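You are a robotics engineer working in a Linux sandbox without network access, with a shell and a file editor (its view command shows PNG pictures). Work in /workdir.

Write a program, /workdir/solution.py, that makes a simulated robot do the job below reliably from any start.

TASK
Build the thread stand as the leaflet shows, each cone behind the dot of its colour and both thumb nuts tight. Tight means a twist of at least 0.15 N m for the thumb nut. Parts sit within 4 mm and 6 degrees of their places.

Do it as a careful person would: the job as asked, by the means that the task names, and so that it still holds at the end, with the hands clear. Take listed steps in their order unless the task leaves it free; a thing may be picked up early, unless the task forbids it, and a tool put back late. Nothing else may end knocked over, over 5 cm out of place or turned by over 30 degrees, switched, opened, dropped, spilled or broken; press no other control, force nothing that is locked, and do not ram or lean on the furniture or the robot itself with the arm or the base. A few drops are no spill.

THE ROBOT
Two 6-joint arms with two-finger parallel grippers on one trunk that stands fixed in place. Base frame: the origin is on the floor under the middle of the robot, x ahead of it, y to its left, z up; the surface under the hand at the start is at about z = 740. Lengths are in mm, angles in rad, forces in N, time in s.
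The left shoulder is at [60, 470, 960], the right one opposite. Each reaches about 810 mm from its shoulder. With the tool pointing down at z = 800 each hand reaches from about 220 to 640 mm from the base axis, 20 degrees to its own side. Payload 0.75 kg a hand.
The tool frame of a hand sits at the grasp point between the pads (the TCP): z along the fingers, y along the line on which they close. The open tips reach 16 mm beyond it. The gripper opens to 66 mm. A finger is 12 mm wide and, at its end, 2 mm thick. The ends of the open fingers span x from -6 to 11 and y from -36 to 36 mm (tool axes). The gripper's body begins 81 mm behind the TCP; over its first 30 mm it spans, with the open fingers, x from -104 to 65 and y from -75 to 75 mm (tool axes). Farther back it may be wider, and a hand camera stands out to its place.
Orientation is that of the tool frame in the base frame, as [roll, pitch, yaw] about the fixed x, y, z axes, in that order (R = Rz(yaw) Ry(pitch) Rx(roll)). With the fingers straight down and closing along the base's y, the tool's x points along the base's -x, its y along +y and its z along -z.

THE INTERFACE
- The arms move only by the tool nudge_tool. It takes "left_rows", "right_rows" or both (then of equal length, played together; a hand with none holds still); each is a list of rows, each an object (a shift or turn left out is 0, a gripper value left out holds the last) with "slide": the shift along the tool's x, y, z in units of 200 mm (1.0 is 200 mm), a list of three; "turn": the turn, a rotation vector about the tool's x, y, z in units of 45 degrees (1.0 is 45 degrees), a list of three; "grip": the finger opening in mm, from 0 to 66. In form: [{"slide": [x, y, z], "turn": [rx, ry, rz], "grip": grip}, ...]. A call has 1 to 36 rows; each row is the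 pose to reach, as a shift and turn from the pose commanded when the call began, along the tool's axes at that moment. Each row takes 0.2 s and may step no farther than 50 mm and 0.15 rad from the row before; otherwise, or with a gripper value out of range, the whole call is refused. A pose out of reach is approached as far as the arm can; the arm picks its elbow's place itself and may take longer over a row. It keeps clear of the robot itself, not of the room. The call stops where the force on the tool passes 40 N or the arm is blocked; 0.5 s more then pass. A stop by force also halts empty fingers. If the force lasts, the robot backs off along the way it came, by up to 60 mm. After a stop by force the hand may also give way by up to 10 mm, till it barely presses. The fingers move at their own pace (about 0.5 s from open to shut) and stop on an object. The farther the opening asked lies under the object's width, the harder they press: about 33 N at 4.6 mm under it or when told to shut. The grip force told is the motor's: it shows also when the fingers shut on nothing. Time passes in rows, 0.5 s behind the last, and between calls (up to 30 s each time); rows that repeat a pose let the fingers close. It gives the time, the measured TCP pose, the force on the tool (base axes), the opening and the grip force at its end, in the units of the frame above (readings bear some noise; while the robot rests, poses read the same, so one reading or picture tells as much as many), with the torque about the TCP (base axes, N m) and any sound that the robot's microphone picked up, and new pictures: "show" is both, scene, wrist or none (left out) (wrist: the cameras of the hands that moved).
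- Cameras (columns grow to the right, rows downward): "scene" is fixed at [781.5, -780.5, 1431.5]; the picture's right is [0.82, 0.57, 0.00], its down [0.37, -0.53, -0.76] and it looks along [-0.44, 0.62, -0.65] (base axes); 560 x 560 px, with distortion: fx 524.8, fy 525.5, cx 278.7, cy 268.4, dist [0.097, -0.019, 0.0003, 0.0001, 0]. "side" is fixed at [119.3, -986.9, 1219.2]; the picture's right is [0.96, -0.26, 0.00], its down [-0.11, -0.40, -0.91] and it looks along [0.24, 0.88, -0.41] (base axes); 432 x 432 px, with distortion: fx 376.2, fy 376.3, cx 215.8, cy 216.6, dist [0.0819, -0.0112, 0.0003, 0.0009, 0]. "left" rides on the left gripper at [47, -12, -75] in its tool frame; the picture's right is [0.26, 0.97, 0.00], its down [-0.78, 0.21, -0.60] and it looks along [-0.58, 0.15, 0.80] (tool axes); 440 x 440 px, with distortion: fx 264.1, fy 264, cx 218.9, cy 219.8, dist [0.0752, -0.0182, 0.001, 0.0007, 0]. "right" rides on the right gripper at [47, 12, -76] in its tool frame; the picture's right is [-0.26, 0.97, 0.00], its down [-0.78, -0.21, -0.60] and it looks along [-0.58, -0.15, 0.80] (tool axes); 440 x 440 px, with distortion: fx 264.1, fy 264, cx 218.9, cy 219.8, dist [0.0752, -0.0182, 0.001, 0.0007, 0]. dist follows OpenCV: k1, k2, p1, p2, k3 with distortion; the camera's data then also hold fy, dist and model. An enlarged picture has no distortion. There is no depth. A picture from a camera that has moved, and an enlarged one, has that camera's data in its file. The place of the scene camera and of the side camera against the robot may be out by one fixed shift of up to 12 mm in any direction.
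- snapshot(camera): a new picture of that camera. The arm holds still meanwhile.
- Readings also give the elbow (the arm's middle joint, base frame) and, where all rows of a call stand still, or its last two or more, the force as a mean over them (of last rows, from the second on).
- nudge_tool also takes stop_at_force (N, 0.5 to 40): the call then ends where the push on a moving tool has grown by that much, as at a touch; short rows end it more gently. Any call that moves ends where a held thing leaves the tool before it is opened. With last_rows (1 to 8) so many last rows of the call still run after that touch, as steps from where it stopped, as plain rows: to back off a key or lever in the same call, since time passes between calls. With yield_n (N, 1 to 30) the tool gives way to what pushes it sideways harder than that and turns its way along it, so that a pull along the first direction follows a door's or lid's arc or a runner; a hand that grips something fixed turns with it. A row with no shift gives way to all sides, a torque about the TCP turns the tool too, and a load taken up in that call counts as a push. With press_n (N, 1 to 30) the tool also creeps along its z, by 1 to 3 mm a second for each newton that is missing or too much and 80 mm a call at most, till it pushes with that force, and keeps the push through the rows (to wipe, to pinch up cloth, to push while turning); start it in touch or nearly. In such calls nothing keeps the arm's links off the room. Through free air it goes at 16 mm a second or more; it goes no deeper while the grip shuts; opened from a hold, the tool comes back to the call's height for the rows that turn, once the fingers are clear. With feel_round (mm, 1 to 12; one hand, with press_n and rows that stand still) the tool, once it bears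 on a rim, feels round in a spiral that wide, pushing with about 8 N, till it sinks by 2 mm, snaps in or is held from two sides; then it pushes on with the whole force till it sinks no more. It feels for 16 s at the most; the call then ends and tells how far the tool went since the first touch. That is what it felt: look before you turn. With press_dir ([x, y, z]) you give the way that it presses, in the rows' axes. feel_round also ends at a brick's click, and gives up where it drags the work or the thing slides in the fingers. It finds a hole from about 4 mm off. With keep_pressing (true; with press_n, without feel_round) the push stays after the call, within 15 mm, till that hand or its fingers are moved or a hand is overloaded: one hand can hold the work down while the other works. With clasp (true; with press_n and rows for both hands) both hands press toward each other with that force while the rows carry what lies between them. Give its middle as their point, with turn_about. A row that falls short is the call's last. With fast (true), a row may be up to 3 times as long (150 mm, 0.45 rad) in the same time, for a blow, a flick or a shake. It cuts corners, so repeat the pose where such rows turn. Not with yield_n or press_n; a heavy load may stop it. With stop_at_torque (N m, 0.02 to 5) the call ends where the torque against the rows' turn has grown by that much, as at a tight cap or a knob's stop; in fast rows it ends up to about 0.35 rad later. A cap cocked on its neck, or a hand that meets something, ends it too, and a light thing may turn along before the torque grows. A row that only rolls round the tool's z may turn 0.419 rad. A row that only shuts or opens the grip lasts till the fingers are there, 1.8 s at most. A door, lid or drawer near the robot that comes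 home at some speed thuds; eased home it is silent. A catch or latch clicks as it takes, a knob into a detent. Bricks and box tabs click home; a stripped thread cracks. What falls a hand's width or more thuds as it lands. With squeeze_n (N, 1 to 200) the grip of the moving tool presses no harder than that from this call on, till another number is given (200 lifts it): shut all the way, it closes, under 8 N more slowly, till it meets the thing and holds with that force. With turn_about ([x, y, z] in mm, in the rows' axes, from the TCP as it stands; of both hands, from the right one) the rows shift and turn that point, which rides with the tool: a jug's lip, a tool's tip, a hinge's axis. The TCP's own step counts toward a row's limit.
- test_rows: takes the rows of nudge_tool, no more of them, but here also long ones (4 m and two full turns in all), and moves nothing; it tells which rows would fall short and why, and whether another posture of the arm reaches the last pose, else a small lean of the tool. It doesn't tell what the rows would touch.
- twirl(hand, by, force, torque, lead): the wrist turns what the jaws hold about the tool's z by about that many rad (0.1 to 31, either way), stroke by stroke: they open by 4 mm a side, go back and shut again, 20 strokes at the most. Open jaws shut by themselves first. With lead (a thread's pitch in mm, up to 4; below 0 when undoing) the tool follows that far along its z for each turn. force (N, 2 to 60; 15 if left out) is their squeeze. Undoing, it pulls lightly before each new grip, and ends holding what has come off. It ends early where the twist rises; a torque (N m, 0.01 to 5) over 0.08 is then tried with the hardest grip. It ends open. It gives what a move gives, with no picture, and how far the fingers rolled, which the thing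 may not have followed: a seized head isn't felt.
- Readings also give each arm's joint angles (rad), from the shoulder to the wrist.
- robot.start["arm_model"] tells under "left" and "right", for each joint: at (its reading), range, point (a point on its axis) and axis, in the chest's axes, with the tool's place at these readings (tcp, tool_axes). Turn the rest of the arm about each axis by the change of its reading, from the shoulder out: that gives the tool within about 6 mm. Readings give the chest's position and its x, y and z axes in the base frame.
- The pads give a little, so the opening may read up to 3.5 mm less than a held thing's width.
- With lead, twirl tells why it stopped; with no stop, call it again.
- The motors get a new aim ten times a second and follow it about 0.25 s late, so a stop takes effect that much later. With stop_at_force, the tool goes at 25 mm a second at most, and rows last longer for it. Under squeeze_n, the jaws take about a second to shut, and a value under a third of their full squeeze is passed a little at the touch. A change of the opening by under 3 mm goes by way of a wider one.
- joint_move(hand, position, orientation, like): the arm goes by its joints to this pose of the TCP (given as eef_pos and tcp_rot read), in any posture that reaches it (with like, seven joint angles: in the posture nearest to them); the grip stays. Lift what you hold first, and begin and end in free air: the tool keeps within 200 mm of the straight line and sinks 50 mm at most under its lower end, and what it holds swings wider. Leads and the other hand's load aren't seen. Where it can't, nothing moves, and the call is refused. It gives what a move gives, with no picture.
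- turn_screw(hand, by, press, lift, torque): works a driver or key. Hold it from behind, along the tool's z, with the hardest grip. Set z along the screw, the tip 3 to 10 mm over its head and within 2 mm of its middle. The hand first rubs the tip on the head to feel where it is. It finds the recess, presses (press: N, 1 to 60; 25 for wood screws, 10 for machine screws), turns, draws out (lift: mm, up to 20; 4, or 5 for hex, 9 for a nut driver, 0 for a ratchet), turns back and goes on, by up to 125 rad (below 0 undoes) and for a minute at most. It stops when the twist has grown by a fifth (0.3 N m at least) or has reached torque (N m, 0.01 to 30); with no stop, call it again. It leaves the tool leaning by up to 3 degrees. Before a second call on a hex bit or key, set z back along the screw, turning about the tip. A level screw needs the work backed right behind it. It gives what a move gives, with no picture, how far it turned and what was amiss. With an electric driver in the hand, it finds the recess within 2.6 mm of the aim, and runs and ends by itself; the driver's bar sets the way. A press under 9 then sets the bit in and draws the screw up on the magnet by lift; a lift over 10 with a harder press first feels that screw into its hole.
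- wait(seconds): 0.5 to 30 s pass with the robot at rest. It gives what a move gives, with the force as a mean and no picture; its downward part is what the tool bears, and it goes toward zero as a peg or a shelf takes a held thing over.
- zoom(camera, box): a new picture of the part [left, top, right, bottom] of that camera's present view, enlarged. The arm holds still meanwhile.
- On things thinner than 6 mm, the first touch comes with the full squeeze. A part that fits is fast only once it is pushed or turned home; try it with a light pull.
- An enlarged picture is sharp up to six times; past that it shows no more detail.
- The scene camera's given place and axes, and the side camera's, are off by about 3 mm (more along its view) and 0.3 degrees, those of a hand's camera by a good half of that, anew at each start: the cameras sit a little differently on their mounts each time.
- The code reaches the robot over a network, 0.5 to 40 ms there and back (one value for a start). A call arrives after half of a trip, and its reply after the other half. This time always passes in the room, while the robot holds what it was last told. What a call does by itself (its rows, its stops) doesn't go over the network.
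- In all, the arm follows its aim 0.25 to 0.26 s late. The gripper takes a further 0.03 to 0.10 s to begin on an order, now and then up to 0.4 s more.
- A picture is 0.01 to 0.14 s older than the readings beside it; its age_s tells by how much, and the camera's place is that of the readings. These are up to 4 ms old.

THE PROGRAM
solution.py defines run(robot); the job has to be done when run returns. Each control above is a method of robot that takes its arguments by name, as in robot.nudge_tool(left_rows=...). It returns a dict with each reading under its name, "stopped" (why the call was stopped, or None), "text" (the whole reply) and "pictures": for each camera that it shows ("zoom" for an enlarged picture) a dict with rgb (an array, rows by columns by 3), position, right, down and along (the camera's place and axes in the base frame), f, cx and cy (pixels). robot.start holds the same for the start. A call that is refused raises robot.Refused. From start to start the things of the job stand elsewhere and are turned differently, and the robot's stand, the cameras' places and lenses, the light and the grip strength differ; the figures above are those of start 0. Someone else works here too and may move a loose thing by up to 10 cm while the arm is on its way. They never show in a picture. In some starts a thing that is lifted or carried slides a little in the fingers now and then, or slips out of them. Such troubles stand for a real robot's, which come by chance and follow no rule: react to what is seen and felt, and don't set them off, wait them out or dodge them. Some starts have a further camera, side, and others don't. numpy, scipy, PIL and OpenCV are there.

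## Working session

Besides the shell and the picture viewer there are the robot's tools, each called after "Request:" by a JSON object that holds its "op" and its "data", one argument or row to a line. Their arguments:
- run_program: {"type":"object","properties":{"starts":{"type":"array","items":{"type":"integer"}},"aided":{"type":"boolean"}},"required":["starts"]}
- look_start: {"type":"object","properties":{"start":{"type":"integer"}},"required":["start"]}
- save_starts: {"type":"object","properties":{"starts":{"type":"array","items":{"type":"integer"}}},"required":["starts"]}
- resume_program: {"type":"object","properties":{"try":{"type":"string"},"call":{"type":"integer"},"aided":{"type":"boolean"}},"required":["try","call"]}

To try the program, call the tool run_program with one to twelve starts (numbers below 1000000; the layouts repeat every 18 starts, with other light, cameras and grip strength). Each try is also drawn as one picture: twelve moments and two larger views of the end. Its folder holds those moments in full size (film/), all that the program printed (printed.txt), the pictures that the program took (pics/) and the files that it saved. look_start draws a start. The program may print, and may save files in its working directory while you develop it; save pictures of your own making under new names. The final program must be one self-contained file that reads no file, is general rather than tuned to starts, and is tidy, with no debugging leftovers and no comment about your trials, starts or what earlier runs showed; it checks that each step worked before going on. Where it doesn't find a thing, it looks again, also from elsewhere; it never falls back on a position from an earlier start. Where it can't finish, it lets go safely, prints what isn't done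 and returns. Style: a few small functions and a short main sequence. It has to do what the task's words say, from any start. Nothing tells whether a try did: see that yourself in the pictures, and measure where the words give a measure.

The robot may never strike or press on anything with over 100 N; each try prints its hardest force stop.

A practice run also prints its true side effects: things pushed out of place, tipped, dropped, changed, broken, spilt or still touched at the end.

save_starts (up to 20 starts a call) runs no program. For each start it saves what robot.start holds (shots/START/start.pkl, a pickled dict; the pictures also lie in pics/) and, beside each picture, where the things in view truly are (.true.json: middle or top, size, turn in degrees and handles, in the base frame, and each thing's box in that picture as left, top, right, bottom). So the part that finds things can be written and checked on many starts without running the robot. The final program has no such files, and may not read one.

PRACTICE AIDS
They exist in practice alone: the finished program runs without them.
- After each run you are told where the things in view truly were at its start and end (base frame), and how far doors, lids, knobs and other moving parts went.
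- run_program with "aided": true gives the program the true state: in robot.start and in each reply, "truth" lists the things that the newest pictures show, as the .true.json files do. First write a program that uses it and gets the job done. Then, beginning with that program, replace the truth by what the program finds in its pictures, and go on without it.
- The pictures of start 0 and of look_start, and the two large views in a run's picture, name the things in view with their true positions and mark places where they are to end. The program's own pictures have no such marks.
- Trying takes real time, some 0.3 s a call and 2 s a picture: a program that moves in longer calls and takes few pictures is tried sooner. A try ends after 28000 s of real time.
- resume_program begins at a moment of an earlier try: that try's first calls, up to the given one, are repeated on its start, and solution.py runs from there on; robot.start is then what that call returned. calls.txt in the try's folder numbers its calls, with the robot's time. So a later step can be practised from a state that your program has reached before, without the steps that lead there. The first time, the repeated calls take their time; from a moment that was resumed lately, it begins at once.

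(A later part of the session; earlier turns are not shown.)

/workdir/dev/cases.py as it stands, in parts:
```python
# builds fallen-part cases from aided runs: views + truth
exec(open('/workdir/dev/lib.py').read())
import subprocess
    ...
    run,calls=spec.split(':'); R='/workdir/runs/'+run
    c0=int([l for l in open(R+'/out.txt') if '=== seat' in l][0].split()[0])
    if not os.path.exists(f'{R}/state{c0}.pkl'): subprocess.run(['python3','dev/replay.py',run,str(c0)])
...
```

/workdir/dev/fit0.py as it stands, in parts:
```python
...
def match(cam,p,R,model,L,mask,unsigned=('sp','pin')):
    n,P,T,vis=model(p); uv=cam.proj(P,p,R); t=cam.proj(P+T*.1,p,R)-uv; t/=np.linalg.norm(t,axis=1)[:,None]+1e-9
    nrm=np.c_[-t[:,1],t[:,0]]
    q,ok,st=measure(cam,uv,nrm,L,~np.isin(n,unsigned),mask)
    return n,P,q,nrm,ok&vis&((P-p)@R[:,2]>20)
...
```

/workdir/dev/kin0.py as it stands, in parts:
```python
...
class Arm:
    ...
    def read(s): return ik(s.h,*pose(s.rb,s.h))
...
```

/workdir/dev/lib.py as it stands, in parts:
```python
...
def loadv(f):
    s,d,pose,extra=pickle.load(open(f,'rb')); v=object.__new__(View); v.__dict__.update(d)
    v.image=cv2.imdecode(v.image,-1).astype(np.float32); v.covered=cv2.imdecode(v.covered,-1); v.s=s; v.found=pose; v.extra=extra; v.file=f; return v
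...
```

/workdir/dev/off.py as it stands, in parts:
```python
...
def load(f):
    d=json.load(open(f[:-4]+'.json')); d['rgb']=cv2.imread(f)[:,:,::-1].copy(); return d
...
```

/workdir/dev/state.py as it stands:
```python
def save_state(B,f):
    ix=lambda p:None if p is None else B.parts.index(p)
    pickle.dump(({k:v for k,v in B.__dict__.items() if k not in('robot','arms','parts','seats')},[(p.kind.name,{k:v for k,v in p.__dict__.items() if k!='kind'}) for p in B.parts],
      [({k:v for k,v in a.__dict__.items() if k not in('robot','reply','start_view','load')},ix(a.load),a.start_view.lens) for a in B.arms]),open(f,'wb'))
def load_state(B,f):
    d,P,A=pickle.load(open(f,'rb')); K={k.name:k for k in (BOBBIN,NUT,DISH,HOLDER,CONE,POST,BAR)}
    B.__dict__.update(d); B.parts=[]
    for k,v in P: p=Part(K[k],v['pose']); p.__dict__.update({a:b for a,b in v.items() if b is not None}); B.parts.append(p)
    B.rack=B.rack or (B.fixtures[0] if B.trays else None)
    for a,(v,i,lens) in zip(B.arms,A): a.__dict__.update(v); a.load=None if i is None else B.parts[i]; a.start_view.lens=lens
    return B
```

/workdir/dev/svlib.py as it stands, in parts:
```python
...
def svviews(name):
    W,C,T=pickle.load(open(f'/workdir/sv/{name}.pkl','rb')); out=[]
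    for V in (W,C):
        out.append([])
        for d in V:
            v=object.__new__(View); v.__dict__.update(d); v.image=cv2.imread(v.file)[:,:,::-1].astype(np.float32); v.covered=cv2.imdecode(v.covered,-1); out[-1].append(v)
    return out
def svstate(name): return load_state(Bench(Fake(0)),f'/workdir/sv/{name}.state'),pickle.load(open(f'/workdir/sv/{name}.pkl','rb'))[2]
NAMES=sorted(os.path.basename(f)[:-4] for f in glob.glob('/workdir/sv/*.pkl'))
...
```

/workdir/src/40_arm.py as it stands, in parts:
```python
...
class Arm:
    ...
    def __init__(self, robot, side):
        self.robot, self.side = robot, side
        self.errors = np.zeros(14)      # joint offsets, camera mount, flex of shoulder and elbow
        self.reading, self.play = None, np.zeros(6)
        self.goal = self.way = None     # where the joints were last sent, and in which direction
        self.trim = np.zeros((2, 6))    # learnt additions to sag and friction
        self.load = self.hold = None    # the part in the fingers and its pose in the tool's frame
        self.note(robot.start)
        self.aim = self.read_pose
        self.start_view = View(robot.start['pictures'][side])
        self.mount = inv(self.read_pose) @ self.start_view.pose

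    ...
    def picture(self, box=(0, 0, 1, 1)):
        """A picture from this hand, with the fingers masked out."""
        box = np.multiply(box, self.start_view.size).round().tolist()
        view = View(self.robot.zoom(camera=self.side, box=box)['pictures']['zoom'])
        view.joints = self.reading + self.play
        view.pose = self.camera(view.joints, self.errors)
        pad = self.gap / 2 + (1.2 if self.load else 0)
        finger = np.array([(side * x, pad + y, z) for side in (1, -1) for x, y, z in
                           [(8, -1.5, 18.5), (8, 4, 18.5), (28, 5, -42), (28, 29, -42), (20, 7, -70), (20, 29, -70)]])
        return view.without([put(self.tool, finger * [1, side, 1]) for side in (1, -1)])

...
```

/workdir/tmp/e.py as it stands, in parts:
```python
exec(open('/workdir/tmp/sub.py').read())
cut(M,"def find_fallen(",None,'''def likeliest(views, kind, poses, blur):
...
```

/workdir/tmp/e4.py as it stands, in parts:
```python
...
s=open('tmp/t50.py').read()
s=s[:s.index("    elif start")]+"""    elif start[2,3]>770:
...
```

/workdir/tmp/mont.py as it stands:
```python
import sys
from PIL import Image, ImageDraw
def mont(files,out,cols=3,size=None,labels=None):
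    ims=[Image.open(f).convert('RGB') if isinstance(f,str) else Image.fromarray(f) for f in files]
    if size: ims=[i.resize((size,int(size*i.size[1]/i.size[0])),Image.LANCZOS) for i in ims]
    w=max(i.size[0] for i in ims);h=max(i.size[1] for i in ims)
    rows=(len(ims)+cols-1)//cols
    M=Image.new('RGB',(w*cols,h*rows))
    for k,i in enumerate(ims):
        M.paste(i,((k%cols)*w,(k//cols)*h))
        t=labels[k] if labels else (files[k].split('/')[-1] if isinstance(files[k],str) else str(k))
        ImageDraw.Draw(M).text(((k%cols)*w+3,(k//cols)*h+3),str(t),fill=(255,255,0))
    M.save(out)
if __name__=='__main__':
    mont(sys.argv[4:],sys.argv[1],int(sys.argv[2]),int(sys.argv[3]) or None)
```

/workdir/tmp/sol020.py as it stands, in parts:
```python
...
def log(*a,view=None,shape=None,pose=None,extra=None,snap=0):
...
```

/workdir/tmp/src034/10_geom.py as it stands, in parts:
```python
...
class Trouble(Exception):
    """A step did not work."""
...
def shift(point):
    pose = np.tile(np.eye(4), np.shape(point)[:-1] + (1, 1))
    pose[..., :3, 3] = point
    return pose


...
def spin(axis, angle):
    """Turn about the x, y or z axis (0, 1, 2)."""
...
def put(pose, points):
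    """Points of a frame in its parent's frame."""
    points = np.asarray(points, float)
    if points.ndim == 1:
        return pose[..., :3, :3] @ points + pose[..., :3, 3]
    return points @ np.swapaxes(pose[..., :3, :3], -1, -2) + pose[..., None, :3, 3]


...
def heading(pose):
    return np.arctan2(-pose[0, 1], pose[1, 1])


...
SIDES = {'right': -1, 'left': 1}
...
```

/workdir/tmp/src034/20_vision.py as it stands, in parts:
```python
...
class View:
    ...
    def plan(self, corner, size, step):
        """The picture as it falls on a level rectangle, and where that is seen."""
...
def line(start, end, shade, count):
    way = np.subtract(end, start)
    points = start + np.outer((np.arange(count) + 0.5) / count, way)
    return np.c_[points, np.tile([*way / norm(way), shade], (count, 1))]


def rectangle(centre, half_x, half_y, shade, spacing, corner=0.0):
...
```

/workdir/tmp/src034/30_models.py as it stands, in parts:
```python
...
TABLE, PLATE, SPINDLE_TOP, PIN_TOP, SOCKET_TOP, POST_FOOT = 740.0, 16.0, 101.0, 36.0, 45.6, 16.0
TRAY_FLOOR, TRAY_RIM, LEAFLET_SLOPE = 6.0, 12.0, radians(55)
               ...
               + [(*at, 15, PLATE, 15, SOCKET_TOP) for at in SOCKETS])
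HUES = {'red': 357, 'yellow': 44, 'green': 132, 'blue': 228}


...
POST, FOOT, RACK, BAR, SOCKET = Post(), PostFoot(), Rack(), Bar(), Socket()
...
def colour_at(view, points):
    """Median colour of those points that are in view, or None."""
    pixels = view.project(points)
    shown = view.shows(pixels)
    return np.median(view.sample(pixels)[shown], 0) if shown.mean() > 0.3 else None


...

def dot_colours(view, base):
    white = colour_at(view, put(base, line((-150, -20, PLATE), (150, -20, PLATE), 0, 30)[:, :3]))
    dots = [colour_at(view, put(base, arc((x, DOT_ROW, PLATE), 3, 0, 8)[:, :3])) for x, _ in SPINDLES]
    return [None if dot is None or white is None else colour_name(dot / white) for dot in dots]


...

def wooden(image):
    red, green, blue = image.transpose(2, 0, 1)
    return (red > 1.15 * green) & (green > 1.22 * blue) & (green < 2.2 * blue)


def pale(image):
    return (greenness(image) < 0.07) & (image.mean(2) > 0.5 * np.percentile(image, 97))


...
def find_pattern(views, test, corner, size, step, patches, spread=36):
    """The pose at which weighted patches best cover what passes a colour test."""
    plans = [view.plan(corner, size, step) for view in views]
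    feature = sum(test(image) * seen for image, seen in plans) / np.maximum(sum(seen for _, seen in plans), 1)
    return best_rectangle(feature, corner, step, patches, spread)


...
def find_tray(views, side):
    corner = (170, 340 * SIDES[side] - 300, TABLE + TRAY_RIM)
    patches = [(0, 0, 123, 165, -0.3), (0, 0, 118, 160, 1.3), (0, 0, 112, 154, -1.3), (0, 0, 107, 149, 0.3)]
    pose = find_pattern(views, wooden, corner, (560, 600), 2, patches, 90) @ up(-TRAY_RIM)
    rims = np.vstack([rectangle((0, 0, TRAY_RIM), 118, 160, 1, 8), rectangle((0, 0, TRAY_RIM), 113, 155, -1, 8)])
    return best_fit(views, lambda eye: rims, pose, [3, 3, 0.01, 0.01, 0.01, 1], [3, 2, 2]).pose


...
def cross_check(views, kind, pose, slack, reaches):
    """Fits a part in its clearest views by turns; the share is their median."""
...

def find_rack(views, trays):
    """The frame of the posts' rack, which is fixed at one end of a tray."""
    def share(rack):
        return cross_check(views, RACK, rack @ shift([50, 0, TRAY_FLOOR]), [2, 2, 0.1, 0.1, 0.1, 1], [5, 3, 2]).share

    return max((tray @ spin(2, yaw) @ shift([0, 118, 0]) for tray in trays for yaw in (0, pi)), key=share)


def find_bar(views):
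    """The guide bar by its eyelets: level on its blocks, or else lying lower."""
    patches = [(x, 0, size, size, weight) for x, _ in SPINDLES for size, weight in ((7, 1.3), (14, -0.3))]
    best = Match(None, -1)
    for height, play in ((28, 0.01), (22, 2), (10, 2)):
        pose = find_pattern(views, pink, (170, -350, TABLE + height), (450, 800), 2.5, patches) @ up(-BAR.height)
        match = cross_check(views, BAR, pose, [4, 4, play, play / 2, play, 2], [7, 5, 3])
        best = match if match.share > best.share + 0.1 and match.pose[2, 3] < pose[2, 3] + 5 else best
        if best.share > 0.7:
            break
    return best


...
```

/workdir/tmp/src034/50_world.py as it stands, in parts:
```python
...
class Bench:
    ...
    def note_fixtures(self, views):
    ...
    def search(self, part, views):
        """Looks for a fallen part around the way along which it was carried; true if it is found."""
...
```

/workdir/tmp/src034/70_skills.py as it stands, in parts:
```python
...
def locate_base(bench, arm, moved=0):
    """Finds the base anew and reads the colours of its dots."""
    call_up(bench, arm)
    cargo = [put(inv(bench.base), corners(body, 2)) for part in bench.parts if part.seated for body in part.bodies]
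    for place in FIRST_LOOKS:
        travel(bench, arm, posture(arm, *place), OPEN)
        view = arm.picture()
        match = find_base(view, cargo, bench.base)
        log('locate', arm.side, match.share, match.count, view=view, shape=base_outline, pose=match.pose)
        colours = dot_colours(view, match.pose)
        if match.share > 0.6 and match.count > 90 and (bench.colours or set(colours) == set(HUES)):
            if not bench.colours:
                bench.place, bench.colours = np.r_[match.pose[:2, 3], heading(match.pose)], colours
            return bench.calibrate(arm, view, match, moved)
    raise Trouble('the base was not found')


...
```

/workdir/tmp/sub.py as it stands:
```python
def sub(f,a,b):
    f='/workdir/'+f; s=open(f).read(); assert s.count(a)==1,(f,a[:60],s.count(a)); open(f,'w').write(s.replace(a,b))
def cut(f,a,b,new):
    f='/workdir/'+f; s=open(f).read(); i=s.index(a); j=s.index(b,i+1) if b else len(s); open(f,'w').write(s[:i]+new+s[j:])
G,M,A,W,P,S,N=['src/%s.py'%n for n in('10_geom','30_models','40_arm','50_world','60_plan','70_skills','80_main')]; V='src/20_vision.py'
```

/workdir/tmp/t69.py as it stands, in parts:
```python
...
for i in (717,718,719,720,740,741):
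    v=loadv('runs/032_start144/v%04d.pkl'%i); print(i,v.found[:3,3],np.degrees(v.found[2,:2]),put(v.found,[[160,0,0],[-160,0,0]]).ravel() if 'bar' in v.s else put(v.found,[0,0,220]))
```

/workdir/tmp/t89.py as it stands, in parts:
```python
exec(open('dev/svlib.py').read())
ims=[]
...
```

```bash
cd /workdir; grep -n "" runs/035_start198/out.txt | sed -n 1,75p | cut -c1-230
```

```text
1:5 5s locate left 0.98 255
2:7 8s base left 0.99 149 [-3.3 2.7 1.4 0.2 0.3 0. ]
3:9 10s base left 0.96 280 [-0.7 0.6 -0.5 -0.1 0.1 0.1]
4:11 11s base left 0.97 241 [0.1 1.1 0.5 0. 0.1 0. ]
5:13 13s base left 1.00 200 [-0.1 1.4 0.4 0.3 0.1 0. ]
6:15 15s base left 0.94 239 [-1.9 -0.4 -0.5 -0.2 0.2 0.2]
7:17 17s base left 0.97 212 [-0.5 0.3 -0.3 0.1 0. -0.1]
8:19 19s base left 0.96 181 [-1. 0.2 0.5 -0.1 0.2 -0. ]
9:21 21s base left 0.99 183 [ 0.5 0.2 -0.2 0.1 0.1 -0.1]
10:23 23s base left 0.97 176 [0.3 0.5 0.1 0.1 0. 0. ]
11:26 28s locate right 0.94 259
12:28 31s base right 0.95 164 [-0. 4.5 -0.3 -0. 0.4 0.1]
13:30 33s base right 0.95 242 [ 0.6 0.7 -0.7 0. -0. 0. ]
14:32 35s base right 0.94 219 [ 0.1 0.1 0.6 0.1 -0.1 -0.1]
15:34 37s base right 1.00 240 [-2.5 0.2 0.4 0.1 0.1 -0.1]
16:36 38s base right 0.95 201 [-0.6 0.7 -0.4 -0.1 -0.2 -0.1]
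17:38 40s base right 0.98 210 [ 0.6 0.5 -0.1 0.3 0.1 0.1]
18:40 42s base right 0.97 192 [ 0.3 0.6 -0. -0. 0.1 0.1]
19:42 44s base right 0.99 180 [-0.4 -0.3 0.3 0.1 0.1 0.1]
20:44 47s base right 0.99 192 [ 0.1 0.7 0.2 0.3 -0. -0. ]
21:135 76s cross rack 0.42 0.00 0.00 0.00 0.00 [ 432.7 -362.1 746. ] 0.00
22:135 76s cross rack 0.00 0.42 0.46 0.44 [ 197.2 -265. 746. ] 0.01
23:135 76s cross rack 0.00 0.36 0.00 0.00 0.23 [481.2 305.8 746. ] 0.00
24:135 76s cross guide bar 0.72 0.59 0.85 0.61 0.84 [213.4 16.1 760. ] 0.00
25:135 76s cross guide bar 0.72 0.59 0.85 0.61 0.84 [213.4 16.1 760. ] 0.00
26:135 76s bar 0.72 [213.4 16.1 760. ]
27:135 76s search post 0.88 345 [240.7 38.8 743.4] 90.59
28:135 76s search post 0.70 520 [558.3 -92.2 748.3] 90.72
29:135 76s guide bar coneblue coneyellow conegreen conered dish dish dish dish holder holder holder holder thumb nut thumb nut bobbin post post
30:135 76s === seat bobbin [ 0. -37. 16.]
31:135 76s direct 7.32 right 0.00
32:137 110s TROUBLE stopped in row 7 (right hand): the force on the tool passed its limit at 40 N (the readings are from after the stop); the commanded pose is now the measured one @persist>fit_on>fetch>pick>grasp>hover>travel>fol
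33:141 114s locate right 0.94 255
34:232 144s cross guide bar 0.60 0.82 0.83 0.55 0.60 [212.2 14.6 760. ] 0.00
35:232 144s cross guide bar 0.79 0.83 0.82 0.84 0.82 [212.9 15.8 764.4] 12.51
36:232 144s cross guide bar 0.71 0.81 0.81 0.86 0.85 [212.2 14.4 761.6] 12.22
37:232 144s bar 0.60 [212.2 14.6 760. ]
38:232 144s cross post 0.92 0.92 0.79 0.89 0.79 [239.2 149.1 724.9] 90.67
39:232 144s cross post 0.81 0.54 0.76 0.80 0.80 [ 564.6 -202.1 747.4] 90.15
40:232 144s guide bar coneblue conered conegreen coneyellow dish dish dish dish holder holder holder holder thumb nut thumb nut bobbin post post
41:232 144s direct 7.75 right 0.00
42:235 172s measure bobbin right 0.32 17 [29.3 -7.2 7.6] 2.81
43:236 172s measure bobbin right 0.93 65 [ 6.3 34.6 0.6] 2.33
44:237 174s steer [-8. 7.6 -0.5]
45:238 175s steer [-3.7 7.6 1.3]
46:239 176s steer [-0.7 2.4 0.2]
47:240 176s measure bobbin right 0.86 82 [10. 16.2 -0.9] 0.57
48:241 177s steer [-0.1 0.6 -0. ]
49:242 177s measure bobbin right 0.84 80 [10.4 15.4 0. ] 0.20
50:243 179s steer [ 0.5 -0.8 0.1]
51:244 179s measure bobbin right 0.85 86 [ 9.5 14.3 0. ] 0.56
52:244 179s TROUBLE the bobbin does not keep still @persist>fit_on>fetch>pick>grasp>reach_for
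53:250 185s locate right 0.96 268
54:341 216s cross guide bar 0.81 0.81 0.61 0.77 [212.8 14.7 760. ] 0.00
55:341 216s bar 0.79 [212.8 14.7 760. ]
56:341 216s cross post 0.70 0.55 0.55 0.82 0.80 [233.7 149.1 744.2] 90.23
57:341 216s search post 0.78 575 [651.3 -68.7 780.7] 81.50
58:341 216s guide bar coneblue conegreen coneyellow conered dish dish dish dish holder holder holder holder thumb nut thumb nut bobbin post post
59:341 216s direct 10.53 right 0.00
60:344 250s measure bobbin right 0.90 85 [-1.4 -4.9 5.5] 0.59
61:345 252s steer [0.6 0.8 1.8]
62:346 252s measure bobbin right 0.84 83 [0.5 0.3 0.2] 0.87
63:348 254s steer [ 0.4 0.4 -6.8]
64:349 255s gap 19.20
65:350 255s measure bobbin right 0.79 57 [ 4.8 -4.7 2.8] 1.96
66:350 255s hold [ 0.5 0.3 23.1] [-3.2 -0.6] 19.20
67:352 257s measure bobbin right 0.87 66 [ 1.2 0.6 -1.6] 0.75
68:352 257s hold [-0.8 -0.1 24.7] [-1.2 0. ] 19.20
69:354 259s measure bobbin right 0.88 66 [ 1.1 1.4 -0.3] 0.27
70:354 259s hold [-2.6 0. 25. ] [-1.2 0.4] 18.90
71:355 259s base right 0.91 97 [ 0.1 0.8 0.5 -0.2 0.1 0.1]
72:356 260s steer [ 0.3 -0.2 -0.3]
73:357 261s steer [-1.1 0.5 1.2]
74:358 262s steer [0.8 2.2 1.4]
75:359 263s steer [-0.6 -0.5 -0.5]
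```

```bash
cd /workdir && grep -B14 -m2 TROUBLE runs/035_start208/out.txt | cut -c1-330; grep "base right" runs/035_start208/out.txt | head -12
```

```text
291 269s steer [ 0.6 -0.4 0.8]
292 269s measure dish right 0.80 105 [-0.7 0. 0.3] 0.25
294 271s steer [-1.3 -0.8 -2.4]
295 272s steer [-1.9 -1.5 -2.3]
296 273s steer [-2.2 -1.4 -2.2]
297 274s steer [-2.4 -1.4 -2.3]
298 275s steer [-2.4 -1.4 -2.3]
299 276s steer [-2.6 -1.7 -2.4]
300 277s steer [-2.8 -1.5 -2.4]
301 278s steer [-2.4 -1.1 -2.1]
302 279s steer [-2.3 -1.2 -2.1]
303 280s steer [-2.5 -1.5 -2.2]
304 280s steer [-2.4 -1.4 -2.2]
305 282s steer [-2.2 -0.9 -2. ]
306 282s TROUBLE stopped in row 1 (right hand): the force on the tool passed its limit at 50 N (the readings are from after the stop); the commanded pose is now the measured one @persist>fit_on>fetch>pick>grasp>set_fingers>send
--
410 348s steer [-0.1 -1.1 1.4]
411 348s measure dish right 0.83 109 [-0.4 -0.2 -0.1] 0.33
413 350s steer [-0.6 -1.6 -2.6]
414 351s steer [-1.5 -1.9 -2.5]
415 352s steer [-1.9 -2.2 -2.3]
416 353s steer [-2.2 -2.2 -2.3]
417 354s steer [-2.2 -2.4 -2.4]
418 355s steer [-1.9 -1.7 -2.1]
419 356s steer [-2.3 -2.4 -2.5]
420 356s steer [-2.4 -2.4 -2.4]
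421 357s steer [-2.2 -2.2 -2.3]
422 358s steer [-2.2 -2.2 -2.3]
423 359s steer [-2.1 -1.8 -2.3]
424 360s steer [-1.3 -1.5 -2.2]
425 361s TROUBLE stopped in row 1 (right hand): the force on the tool passed its limit at 44 N (the readings are from after the stop); the commanded pose is now the measured one @persist>fit_on>fetch>pick>grasp>set_fingers>send
28 33s base right 0.86 95 [ 2.3 -0.8 2.2 -0.1 -0.1 0.1]
30 35s base right 0.85 160 [-1.8 -1.6 1.6 0.2 0.2 0.1]
32 37s base right 0.88 262 [ 0.2 -0.6 0.1 -0.2 -0.1 0. ]
34 38s base right 0.88 150 [ 0.4 -0.8 0.4 0.1 -0. 0. ]
36 40s base right 0.85 192 [-1.2 0.5 -0.4 -0.2 0.1 0.1]
38 42s base right 0.90 137 [ 0.1 -0.5 -0.4 0.1 -0. 0.1]
40 44s base right 0.90 213 [-0.1 -0.1 -1.1 0.1 0.1 0.1]
42 46s base right 0.99 105 [-0.2 -0.5 0.3 0.2 0.2 0.2]
44 48s base right 0.93 146 [-0.1 0.2 -0.4 0.1 0.1 -0.1]
```

```bash
cd /workdir && awk '$1>=283 && $1<=292' runs/035_start208/out.txt | cut -c1-200; grep -E "cross|base (left|right)" runs/035_start208/out.txt | awk '$1>100 && $1<300' | cut -c1-150; cat tmp/t66.py; python3 tmp/t66.py 035_start208:289:308
```

```text
283 256s swung 0.62 50 0.19
283 256s hold [ 0.4 0.1 19.6] [-0.1 0. ] 16.60
283 256s home -0.30 0.49
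287 260s measure dish left 0.76 93 [ 0.1 -0. -0.9] 0.17
287 260s === seat dish [36.5 11. 16. ]
287 260s direct 7.42 right 20.00
290 268s measure dish right 0.93 126 [-1.8 2.8 -1.7] 0.24
291 269s steer [ 0.6 -0.4 0.8]
292 269s measure dish right 0.80 105 [-0.7 0. 0.3] 0.25
135 79s cross rack 0.91 0.68 0.91 0.97 0.98 [ 530.7 -268.8 746.1] 0.51
135 79s cross rack 0.00 0.35 0.29 0.00 0.00 [522.1 382.5 746. ] 0.00
135 79s cross guide bar 0.94 0.81 0.97 0.88 [278. 108. 760.] 0.00
135 79s cross guide bar 0.94 0.81 0.97 0.88 [278. 108. 760.] 0.00
135 79s cross post 0.79 0.80 0.77 0.79 0.74 [ 528.3 -269.7 746. ] 0.06
135 79s cross post 0.85 0.77 0.78 0.76 0.92 [ 529.8 -167.2 746. ] 0.42
148 113s base left 0.98 86 [ 0.1 -1. 0.7 -0. -0. -0. ]
222 194s base left 1.00 68 [ 0.2 -0.9 -0.1 -0.1 -0.1 0.2]
275 248s base left 1.00 87 [-0.3 -0.3 -0.7 -0.1 0. -0. ]
import pickle,sys,numpy as np
for spec in sys.argv[1:]:
    run,a,b=spec.split(':'); a=int(a);b=int(b)
    L=pickle.load(open(f'runs/{run}/log.pkl','rb')); O={}
    for l in open(f'runs/{run}/out.txt'):
        w=l.split(); O.setdefault(int(w[0]),[]).append(' '.join(w[2:])[:60])
    print('##',run)
    for i in range(a,b+1):
        n,kw,r,_=L[i]
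        if n!='nudge_tool': continue
        s='left' if 'left_rows' in kw else 'right'
        print(i,s[0],r[s+'_eef_pos'],r[s+'_wrist_force'],np.round(r[s+'_joint angles'],2)[[3,5]],O.get(i,''))
## 035_start208
289 r [306.8, -296.9, 813.1] [2.0, -0.7, 4.4] [2.42 0.55] 
291 r [306.1, -287.5, 794.7] [-5.9, -3.7, 4.4] [2.42 0.48] ['steer [ 0.6 -0.4 0.8]']
293 r [306.4, -286.9, 794.5] [-4.5, -2.8, 3.0] [2.42 0.48] 
294 r [307.9, -277.9, 769.7] [-7.7, -5.5, 12.6] [2.41 0.4 ] ['steer [-1.3 -0.8 -2.4]']
295 r [308.7, -277.4, 769.6] [-4.7, -1.3, 15.4] [2.4 0.4] ['steer [-1.9 -1.5 -2.3]']
296 r [308.7, -277.4, 769.6] [0.7, 0.1, 16.1] [2.4 0.4] ['steer [-2.2 -1.4 -2.2]']
297 r [308.7, -277.4, 769.6] [1.0, 0.5, 15.5] [2.4 0.4] ['steer [-2.4 -1.4 -2.3]']
298 r [308.7, -277.4, 769.6] [-4.0, -0.6, 21.0] [2.4  0.41] ['steer [-2.4 -1.4 -2.3]']
299 r [308.8, -277.5, 769.5] [0.1, -0.2, 24.7] [2.4  0.41] ['steer [-2.6 -1.7 -2.4]']
300 r [308.8, -277.6, 769.5] [0.7, 0.5, 28.1] [2.4  0.41] ['steer [-2.8 -1.5 -2.4]']
301 r [308.7, -277.6, 769.4] [0.9, 0.9, 26.5] [2.4  0.41] ['steer [-2.4 -1.1 -2.1]']
302 r [308.7, -277.7, 769.4] [1.0, 0.8, 28.0] [2.4 0.4] ['steer [-2.3 -1.2 -2.1]']
303 r [308.7, -277.7, 769.4] [1.1, 0.5, 32.6] [2.4  0.41] ['steer [-2.5 -1.5 -2.2]']
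304 r [308.6, -277.8, 769.4] [2.1, 0.7, 31.1] [2.4  0.41] ['steer [-2.4 -1.4 -2.2]']
305 r [308.5, -277.8, 769.3] [0.2, 2.3, 33.3] [2.4  0.41] ['steer [-2.2 -0.9 -2. ]']
306 r [308.4, -277.7, 769.9] [-1.1, 1.0, 1.0] [2.4 0.4] ['TROUBLE stopped in row 1 (right hand): the force on the tool']
```

```bash
cd /workdir && python3 -c "
import cv2,numpy as np
R='runs/035_start208/'
ims=[cv2.resize(cv2.imread(R+f),(560,560)) for f in ('t0306.jpg','m0292.jpg')]
cv2.imwrite('tmp/a.png',np.hstack(ims))"; (nohup python3 dev/cases.py 035_start208:135 > tmp/c208.txt 2>&1 &)
```

```text
(no output)
```

View /workdir/tmp/a.png

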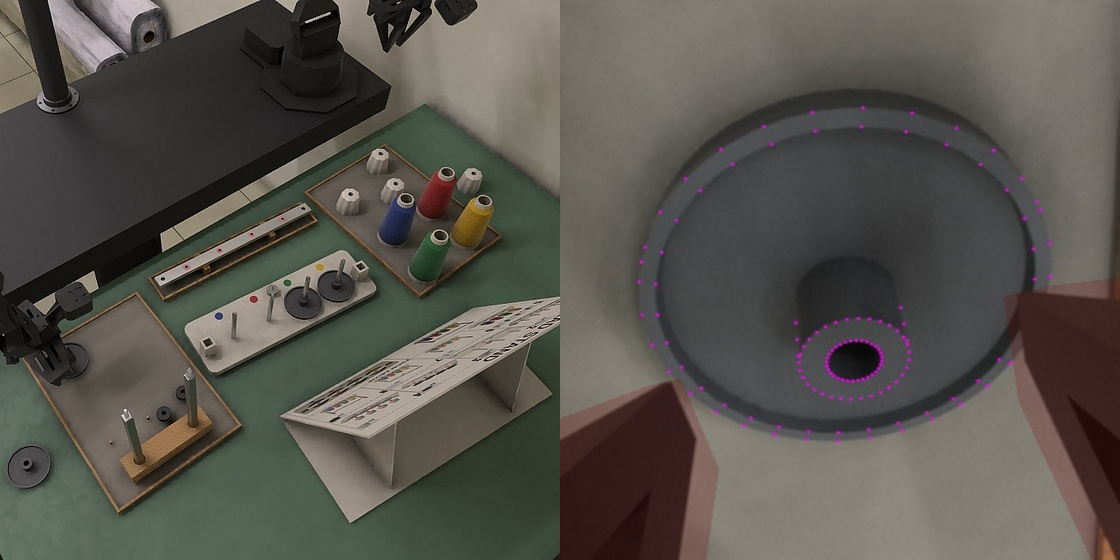

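```bash
cd /workdir && sed -i "s/^    c0=int(\[l for l in open(R+'\/out.txt') if '=== seat' in l\]\[0\].split()\[0\])/    c0=int(os.environ.get('C0') or [l for l in open(R+'\/out.txt') if '=== seat' in l][0].split()[0])/" dev/cases.py && time C0=46 python3 dev/cases.py 035_start198:135 && cat > tmp/t90.py <<'EOF'
exec(open('dev/svlib.py').read())
n='035_198_0135'; B,T=svstate(n); W,C=svviews(n)
out=[]
for side in SIDES:
    p=find_tray(W,side); print(side,p[:3,3],np.degrees(heading(p)))
    corner = (170, 340 * SIDES[side] - 300, TABLE + TRAY_RIM)
    plans=[v.plan(corner,(560,600),2) for v in W]; cnt=np.maximum(sum(s for _,s in plans),1)
    f=sum(wooden(im)*s for im,s in plans)/cnt; im=sum(im*s[...,None] for im,s in plans)/cnt[...,None]
    out.append(np.hstack([im,np.repeat(f[...,None]*255,3,2)]))
cv2.imwrite('tmp/a.png',cv2.resize(np.vstack(out)[:,:,::-1],None,fx=1.6,fy=1.6))
EOF
python3 tmp/t90.py
```

```text
/workdir/sv/035_198_0135 []
right [ 314.24 -313.19  740.  ] -89.48476284948734
left [363.63 356.89 740.  ] -90.50964125694367
real	0m6.772s
user	0m3.587s
sys	0m0.323s
[ WARN:0@2.693] global loadsave.cpp:1063 imwrite_ Unsupported depth image for selected encoder is fallbacked to CV_8U.
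```

View /workdir/tmp/a.png

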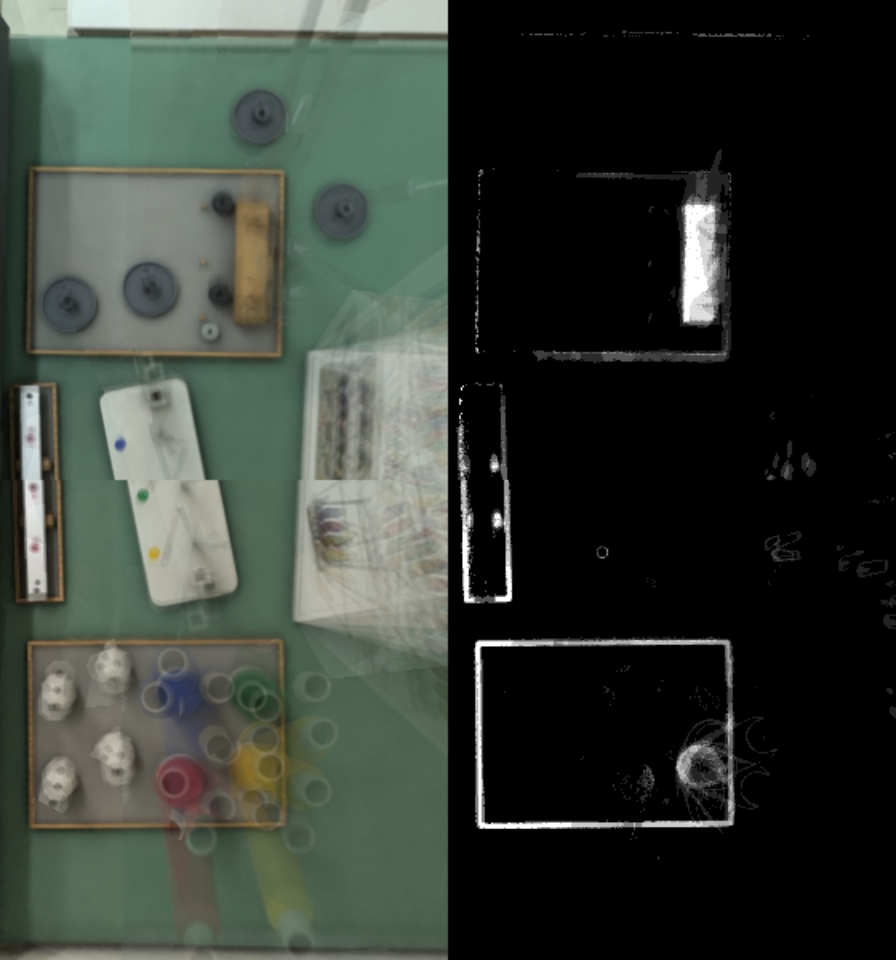

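```bash
cd /workdir && cat > tmp/t91.py <<'EOF'
import pickle,sys,glob,numpy as np,re
rows=[]
for R in sorted(glob.glob('runs/03[23]_*')):
    L=pickle.load(open(R+'/log.pkl','rb')); lines=open(R+'/out.txt').read().split('\n')
    for k,l in enumerate(lines):
        if ' steer [' in l:
            i=int(l.split()[0]); m=[float(x) for x in re.search(r'\[(.*)\]',l).group(1).split()]; n,kw,r,_=L[i]
            if n!='nudge_tool': continue
            s='right' if 'right_rows' in kw else 'left'; j=k
            while ' steer ' in lines[j]: j+=1
            rows.append((R[5:],i,m[2],r[s+'_wrist_force'][2],lines[j].split()[2],j==k+1))
print(len(rows))
for nxt in sorted({r[4] for r in rows}):
    f=np.array([r[3] for r in rows if r[4]==nxt]); z=np.array([r[2] for r in rows if r[4]==nxt]); print(nxt,len(f),np.percentile(f,[50,90,99,100]).round(1),[(t,int(((f>t)&(z<-1)).sum())) for t in (13,16,18,20)])
print([r for r in rows if r[3]>18 and r[5]][:30])
EOF
python3 tmp/t91.py
```

```text
4594
direct 100 [1.8 3.5 5.1 5.2] [(13, 0), (16, 0), (18, 0), (20, 0)]
drawn 10 [3.6 4.2 4.6 4.6] [(13, 0), (16, 0), (18, 0), (20, 0)]
engage 1874 [ 0.4  4.   5.  10.6] [(13, 0), (16, 0), (18, 0), (20, 0)]
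gap 929 [ 3.6  5.5 11.9 19.9] [(13, 5), (16, 3), (18, 2), (20, 0)]
measure 1205 [ 2.8  4.9  9.7 33.5] [(13, 6), (16, 6), (18, 5), (20, 4)]
nut 405 [3.6 5.1 5.7 6.2] [(13, 0), (16, 0), (18, 0), (20, 0)]
stroke 71 [3.7 5.2 5.7 5.8] [(13, 0), (16, 0), (18, 0), (20, 0)]
[('032_start144', 708, -2.0, 19.9, 'gap', True), ('032_start144', 855, -4.5, 33.5, 'measure', True)]
```

```bash
cd /workdir && cat > tmp/t92.py <<'EOF'
exec(open('dev/lib.py').read())
C=[];N=[];Gm=[]
for R in sorted(glob.glob('runs/02[89]_*')+glob.glob('runs/03[0-35]_*')):
    for l in [l for l in open(R+'/out.txt') if ' locate ' in l][:2]:
        v=loadv(R+'/v%04d.pkl'%int(l.split()[0])); c=colour_at(v,put(v.found,line((-150,-20,PLATE),(150,-20,PLATE),0,30)[:,:3]))
        g=colour_at(v,put(v.found,rectangle((0,0,0),190,85,0,10)[:,:3]))
        C.append(c); N.append(R[5:]+l.split()[3][0]); Gm.append(g)
C=np.array(C); Gm=np.array(Gm); K=C/C.mean(1,keepdims=True); print(len(C),np.percentile(C.max(1),[0,50,100])); print(np.percentile(K,[0,5,50,95,100],axis=0).round(3).tolist())
for n,k in zip(N,K):
    if '035' in n: print(n,k.round(3).tolist())
g=Gm/Gm.mean(1,keepdims=True); h=Gm/K; h/=h.mean(1,keepdims=True); print(g.mean(0),(100*g.std(0)),h.mean(0),100*h.std(0))
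EOF
python3 tmp/t92.py
ls -d runs/02[89]_* runs/03[0-3]_* | sed 's#runs/##' | sed 's/$/:135/' > tmp/specs.txt; wc -l < tmp/specs.txt; grep -h -m1 "=== seat" runs/02[89]_*/out.txt runs/03[0-3]_*/out.txt | awk '{print $1}' | sort | uniq -c
time (cat tmp/specs.txt | C0=46 xargs -P2 -n4 python3 dev/cases.py > tmp/cases.txt 2>&1); grep -c sv/ tmp/cases.txt; grep -v sv/ tmp/cases.txt | tail -3
```

```text
148 [140.8  187.21 237.69]
[[0.963, 0.988, 0.847], [0.998, 0.995, 0.89], [1.055, 1.012, 0.932], [1.102, 1.025, 0.985], [1.161, 1.04, 1.018]]
035_start198l [1.0490000247955322, 1.0169999599456787, 0.9340000152587891]
035_start198r [0.9639999866485596, 1.0399999618530273, 0.9950000047683716]
035_start208l [1.0180000066757202, 1.0160000324249268, 0.9660000205039978]
035_start208r [1.0390000343322754, 1.0140000581741333, 0.9470000267028809]
[0.92 1.14 0.94] [3.32 1.23 3.09] [0.87 1.13 1.01] [0.61 0.57 0.53]
72
     68 135
      4 137
72
real	3m50.218s
user	3m38.900s
sys	0m23.410s
```

```bash
cd /workdir && python3 - <<'EOF'
exec(open('tmp/sub.py').read())
sub(M,"""HUES = {'red': 357, 'yellow': 44, 'green': 132, 'blue': 228}
""","""HUES, CREAM = {'red': 357, 'yellow': 44, 'green': 132, 'blue': 228}, np.array([1.055, 1.012, 0.932])
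""")
sub(M,"""def dot_colours(view, base):
    white = colour_at(view, put(base, line((-150, -20, PLATE), (150, -20, PLATE), 0, 30)[:, :3]))
""","""def plate_colour(view, base):
    return colour_at(view, put(base, line((-150, -20, PLATE), (150, -20, PLATE), 0, 30)[:, :3]))


def dot_colours(view, base):
    white = plate_colour(view, base)
""")
cut(M,"def wooden(image):","def pale(",'''def warmth(image):
    return np.clip((image[..., 0] - image[..., 2]) / (image.sum(-1) + 10), 0.03, 0.13)


''')
sub(M,"""    patches = [(0, 0, 123, 165, -0.3), (0, 0, 118, 160, 1.3), (0, 0, 112, 154, -1.3), (0, 0, 107, 149, 0.3)]
    pose = find_pattern(views, wooden,""","""    patches = [(0, 0, 124, 166, -1), (0, 0, 118, 160, 3), (0, 0, 112, 154, -3), (0, 0, 106, 148, 1)]
    pose = find_pattern(views, warmth,""")
sub(A,"""        self.load = self.hold = None    # the part""","""        self.gains = np.ones(3)         # the camera's white balance
        self.load = self.hold = None    # the part""")
sub(A,"""        view.joints = self.reading + self.play
""","""        view.image *= self.gains
        view.joints = self.reading + self.play
""")
sub(S,'''    """Finds the base anew and reads the colours of its dots."""''','''    """Finds the base anew; while it is bare, reads its dots and balances the camera's colours on it."""''')
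sub(S,"""        if match.share > 0.6 and match.count > 90 and (bench.colours or set(colours) == set(HUES)):
            if not bench.colours:
                bench.place, bench.colours = np.r_[match.pose[:2, 3], heading(match.pose)], colours
""","""        if match.share > 0.6 and match.count > 90 and (bench.colours or set(colours) == set(HUES)):
            if not bench.colours:
                bench.place, bench.colours = np.r_[match.pose[:2, 3], heading(match.pose)], colours
            if not bench.parts and white is not None:
                arm.gains *= CREAM * white.mean() / white
""")
sub(S,"        colours = dot_colours(view, match.pose)\n","        colours, white = dot_colours(view, match.pose), plate_colour(view, match.pose)\n")
# rack must be seen
cut(M,"def find_rack(","def find_bar(",'''def find_rack(views, trays):
    """The frame of the posts' rack, which is fixed at one end of a tray."""
    def share(rack):
        return cross_check(views, RACK, rack @ shift([50, 0, TRAY_FLOOR]), [2, 2, 0.1, 0.1, 0.1, 1], [5, 3, 2]).share

    rack = max((tray @ spin(2, yaw) @ shift([0, 118, 0]) for tray in trays for yaw in (0, pi)), key=share)
    if share(rack) < 0.55:
        raise Trouble('the rack with the posts was not found')
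    return rack


''')
EOF
cat > tmp/t93.py <<'EOF'
exec(open('dev/svlib.py').read())
def balanced(n):
    R='runs/'+n[:4]+'start'+n[4:-5]; B,T=svstate(n); W,C=svviews(n); G={}
    for l in [l for l in open(R+'/out.txt') if ' locate ' in l and int(l.split()[0])<46]:
        v=loadv(R+'/v%04d.pkl'%int(l.split()[0])); c=plate_colour(v,v.found); G[l.split()[3]]=CREAM*c.mean()/c
    for V in (W,C):
        for i,v in enumerate(V): v.image*=G['right' if i<len(V)/2 else 'left']
    return B,W,C
if __name__=='__main__' and len(sys.argv)>1:
  S=[]
  def log(*a,**k):
    if a[0]=='cross': S.append((a[1],np.median(a[2])))
  for n in sorted([n for n in NAMES if n.endswith('0135')],key=lambda n:int(n.split('_')[1])%18)[int(sys.argv[1])::2]:
    B,W,C=balanced(n); S.clear(); B.parts=[]
    try: B.note_fixtures(W)
    except Trouble as e: print(n,e); continue
    f=lambda p:'%d,%d,%d'%(*p[:2,3].round(),round(np.degrees(heading(p))))
    r=sorted({round(s,2) for k,s in S if k=='rack'})
    print('%02d'%(int(n.split('_')[1])%18),n[:-5],f(B.trays[0]),f(B.trays[1]),'L',f(B.leaflet[0]),'W',round(B.fixtures[1][0][1,3]),*r[-2:],'%.2f'%S[-1][1],flush=True)
EOF
time (timeout 560 python3 tmp/t93.py 0 > tmp/o0.txt 2>&1 & timeout 560 python3 tmp/t93.py 1 > tmp/o1.txt 2>&1; wait); sort tmp/o0.txt tmp/o1.txt
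```

```text
00 028_72 362,-313,-89 363,358,-90 L 626,13,-86 W 825 0.92 0.82
00 029_90 364,-314,-89 363,358,-90 L 626,13,-86 W 830 0.0 0.91 0.74
00 030_108 362,-314,-89 363,358,-90 L 626,13,-86 W 830 0.0 0.92 0.81
00 032_144 363,-313,-89 363,358,-90 L 625,14,-86 W 825 0.9 0.80
00 033_180 364,-313,-89 363,358,-90 L 626,14,-86 W 830 0.23 0.92 0.84
00 035_198 363,-313,-89 364,357,-91 L 625,12,-86 W 830 0.0 0.92 0.82
01 028_73 411,-268,-90 411,390,-90 L 686,67,-90 W 875 0.96 0.81
01 030_109 410,-268,-90 410,389,-90 L 685,66,-90 W 875 0.92 0.87
01 032_145 411,-268,-90 410,391,-90 L 685,66,-90 W 875 0.0 0.94 0.86
01 033_181 411,-268,-90 410,390,-90 L 686,66,-90 W 875 0.96 0.93
02 029_92 408,-269,-90 406,388,-90 L 680,39,-88 W 870 0.97 0.85
02 030_110 408,-269,-90 404,388,-90 L 679,44,-86 W 875 0.94 0.92
02 032_146 408,-269,-90 403,388,-90 L 680,39,-88 W 875 0.0 0.96 0.94
02 033_182 407,-269,-90 404,388,-90 L 679,47,-85 W 875 0.0 0.94 0.92
03 028_3 415,-261,-89 411,411,-87 L 691,86,-87 W 885 0.25 0.96 0.95
03 029_93 416,-260,-89 411,410,-87 L 690,85,-87 W 885 0.0 0.97 0.88
03 032_147 416,-260,-89 411,410,-87 L 690,86,-87 W 880 0.0 0.97 0.82
04 029_94 406,-269,-90 402,388,-90 L 667,53,-90 W 875 0.93 0.99
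04 030_112 406,-269,-90 403,387,-90 L 667,53,-90 W 875 0.94 0.85
04 031_130 405,-269,-90 402,388,-90 L 666,51,-90 W 870 0.94 0.94
05 028_5 405,-265,-90 404,388,-90 L 667,37,-89 W 870 0.97 0.94
05 029_95 407,-265,-90 405,387,-90 L 667,37,-88 W 870 0.0 0.94 0.91
05 031_131 408,-266,-90 405,387,-90 L 665,29,-91 W 870 0.24 0.96 0.94
05 033_185 408,-266,-90 404,387,-90 L 668,25,-91 W 870 0.0 0.94 0.88
06 028_78 410,-267,-90 404,405,-87 L 697,53,-88 W 875 0.96 0.94
06 030_114 411,-267,-90 404,404,-87 L 696,53,-88 W 880 0.93 0.86
06 031_132 411,-267,-90 405,404,-87 L 695,49,-88 W 875 0.95 0.86
07 029_97 409,-221,-90 412,439,-92 L 691,135,-89 W 920 0.0 0.97 0.93
07 030_115 409,-221,-90 412,439,-91 L 690,135,-89 W 925 0.0 0.97 0.89
07 031_133 410,-221,-90 412,439,-91 L 691,136,-89 W 920 0.0 0.94 0.96
07 032_151 410,-221,-90 412,439,-92 L 691,135,-89 W 920 0.0 0.95 0.94
07 033_187 410,-221,-90 412,439,-91 L 691,135,-89 W 920 0.0 0.95 0.95
08 028_80 459,-321,-90 469,334,-89 L 741,-16,-94 W 820 0.97 0.96
08 029_98 459,-321,-90 469,335,-89 L 741,-16,-94 W 820 0.98 0.92
08 030_116 459,-320,-90 469,336,-89 L 740,-14,-94 W 820 0.0 0.95 0.83
08 031_134 459,-321,-90 470,335,-89 L 741,-14,-94 W 820 0.96 0.89
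08 032_152 459,-321,-90 469,336,-89 L 741,-15,-94 W 820 0.98 0.93
08 033_188 458,-320,-90 468,336,-89 L 740,-16,-94 W 820 0.0 0.96 0.92
09 028_81 360,-320,-90 362,334,-90 L 634,25,-90 W 820 0.0 0.92 0.84
09 030_117 359,-321,-90 362,335,-90 L 633,23,-90 W 820 0.0 0.93 0.79
09 031_135 360,-320,-90 362,335,-90 L 635,25,-90 W 820 0.0 0.9 0.85
09 032_153 361,-320,-90 362,334,-90 L 642,18,-90 W 820 0.0 0.94 0.87
09 032_171 361,-320,-90 363,336,-90 L 635,25,-90 W 820 0.0 0.89 0.78
09 033_189 360,-321,-90 364,334,-90 L 633,24,-91 W 820 0.94 0.71
10 028_82 412,-220,-90 404,430,-89 L 700,164,-94 W 920 0.0 0.95 0.91
10 030_118 411,-220,-90 403,429,-89 L 700,163,-94 W 920 0.95 0.94
10 031_136 411,-220,-90 403,430,-89 L 700,164,-94 W 920 0.0 0.96 0.93
10 035_208 411,-220,-90 403,430,-89 L 700,165,-94 W 920 0.0 0.91 0.91
11 029_101 355,-268,-91 374,392,-91 L 735,-125,-53 W 870 0.0 0.94 0.78
11 031_137 355,-268,-91 374,392,-92 L 772,-118,-61 W 870 0.0 0.9 0.76
11 032_155 355,-268,-91 374,392,-91 L 776,-128,-62 W 870 0.9 0.70
11 033_191 356,-268,-91 373,392,-92 L 776,-128,-63 W 870 0.12 0.87 0.73
12 028_84 408,-270,-90 417,403,-92 L 699,161,-91 W 870 0.97 0.90
12 031_138 407,-270,-90 417,402,-92 L 698,160,-91 W 870 0.0 0.97 0.95
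13 028_85 357,-267,-90 354,386,-90 L 647,173,-95 W 875 0.92 0.94
13 030_121 358,-267,-90 354,388,-90 L 647,173,-95 W 875 0.0 0.93 0.95
13 031_139 357,-267,-90 354,388,-90 L 647,174,-95 W 875 0.89 0.91
13 032_157 360,-268,-90 355,388,-90 L 646,174,-95 W 875 0.0 0.86 0.92
13 033_193 358,-267,-90 353,387,-90 L 647,174,-95 W 875 0.89 0.93
14 029_104 352,-319,-90 321,404,-7 L 623,17,-92 W 820 0.0 0.91 0.81
14 030_122 352,-319,-90 321,404,-7 L 624,18,-92 W 820 0.23 0.96 0.88
14 031_140 351,-320,-90 320,404,-7 L 629,20,-92 W 820 0.0 0.92 0.76
15 028_87 362,-216,-90 362,437,-90 L 643,152,-89 W 920 0.93 0.72
15 029_105 362,-216,-90 363,436,-90 L 643,151,-89 W 920 0.0 0.94 0.87
15 029_123 362,-218,-90 363,436,-90 L 643,152,-89 W 920 0.93 0.89
15 031_141 361,-217,-90 363,436,-90 L 643,152,-89 W 920 0.93 0.76
15 033_195 362,-217,-90 364,437,-90 L 643,152,-89 W 920 0.93 0.80
16 028_88 357,-319,-90 370,323,-89 L 647,94,-93 W 825 0.0 0.97 0.73
16 030_124 357,-319,-90 370,324,-90 L 648,95,-93 W 820 0.9 0.71
16 032_142 357,-319,-90 370,324,-90 L 647,94,-93 W 820 0.0 0.98 0.89
16 033_196 357,-320,-90 370,324,-90 L 648,94,-92 W 820 0.0 0.98 0.88
17 029_107 410,-215,-89 404,442,-89 L 691,60,-92 W 925 0.0 0.94 0.89
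17 032_143 410,-214,-89 402,443,-89 L 691,61,-92 W 930 0.0 0.94 0.97
17 033_197 410,-214,-89 403,443,-89 L 691,61,-92 W 925 0.0 0.93 0.94
real	1m51.211s
user	3m34.038s
sys	0m2.050s
```

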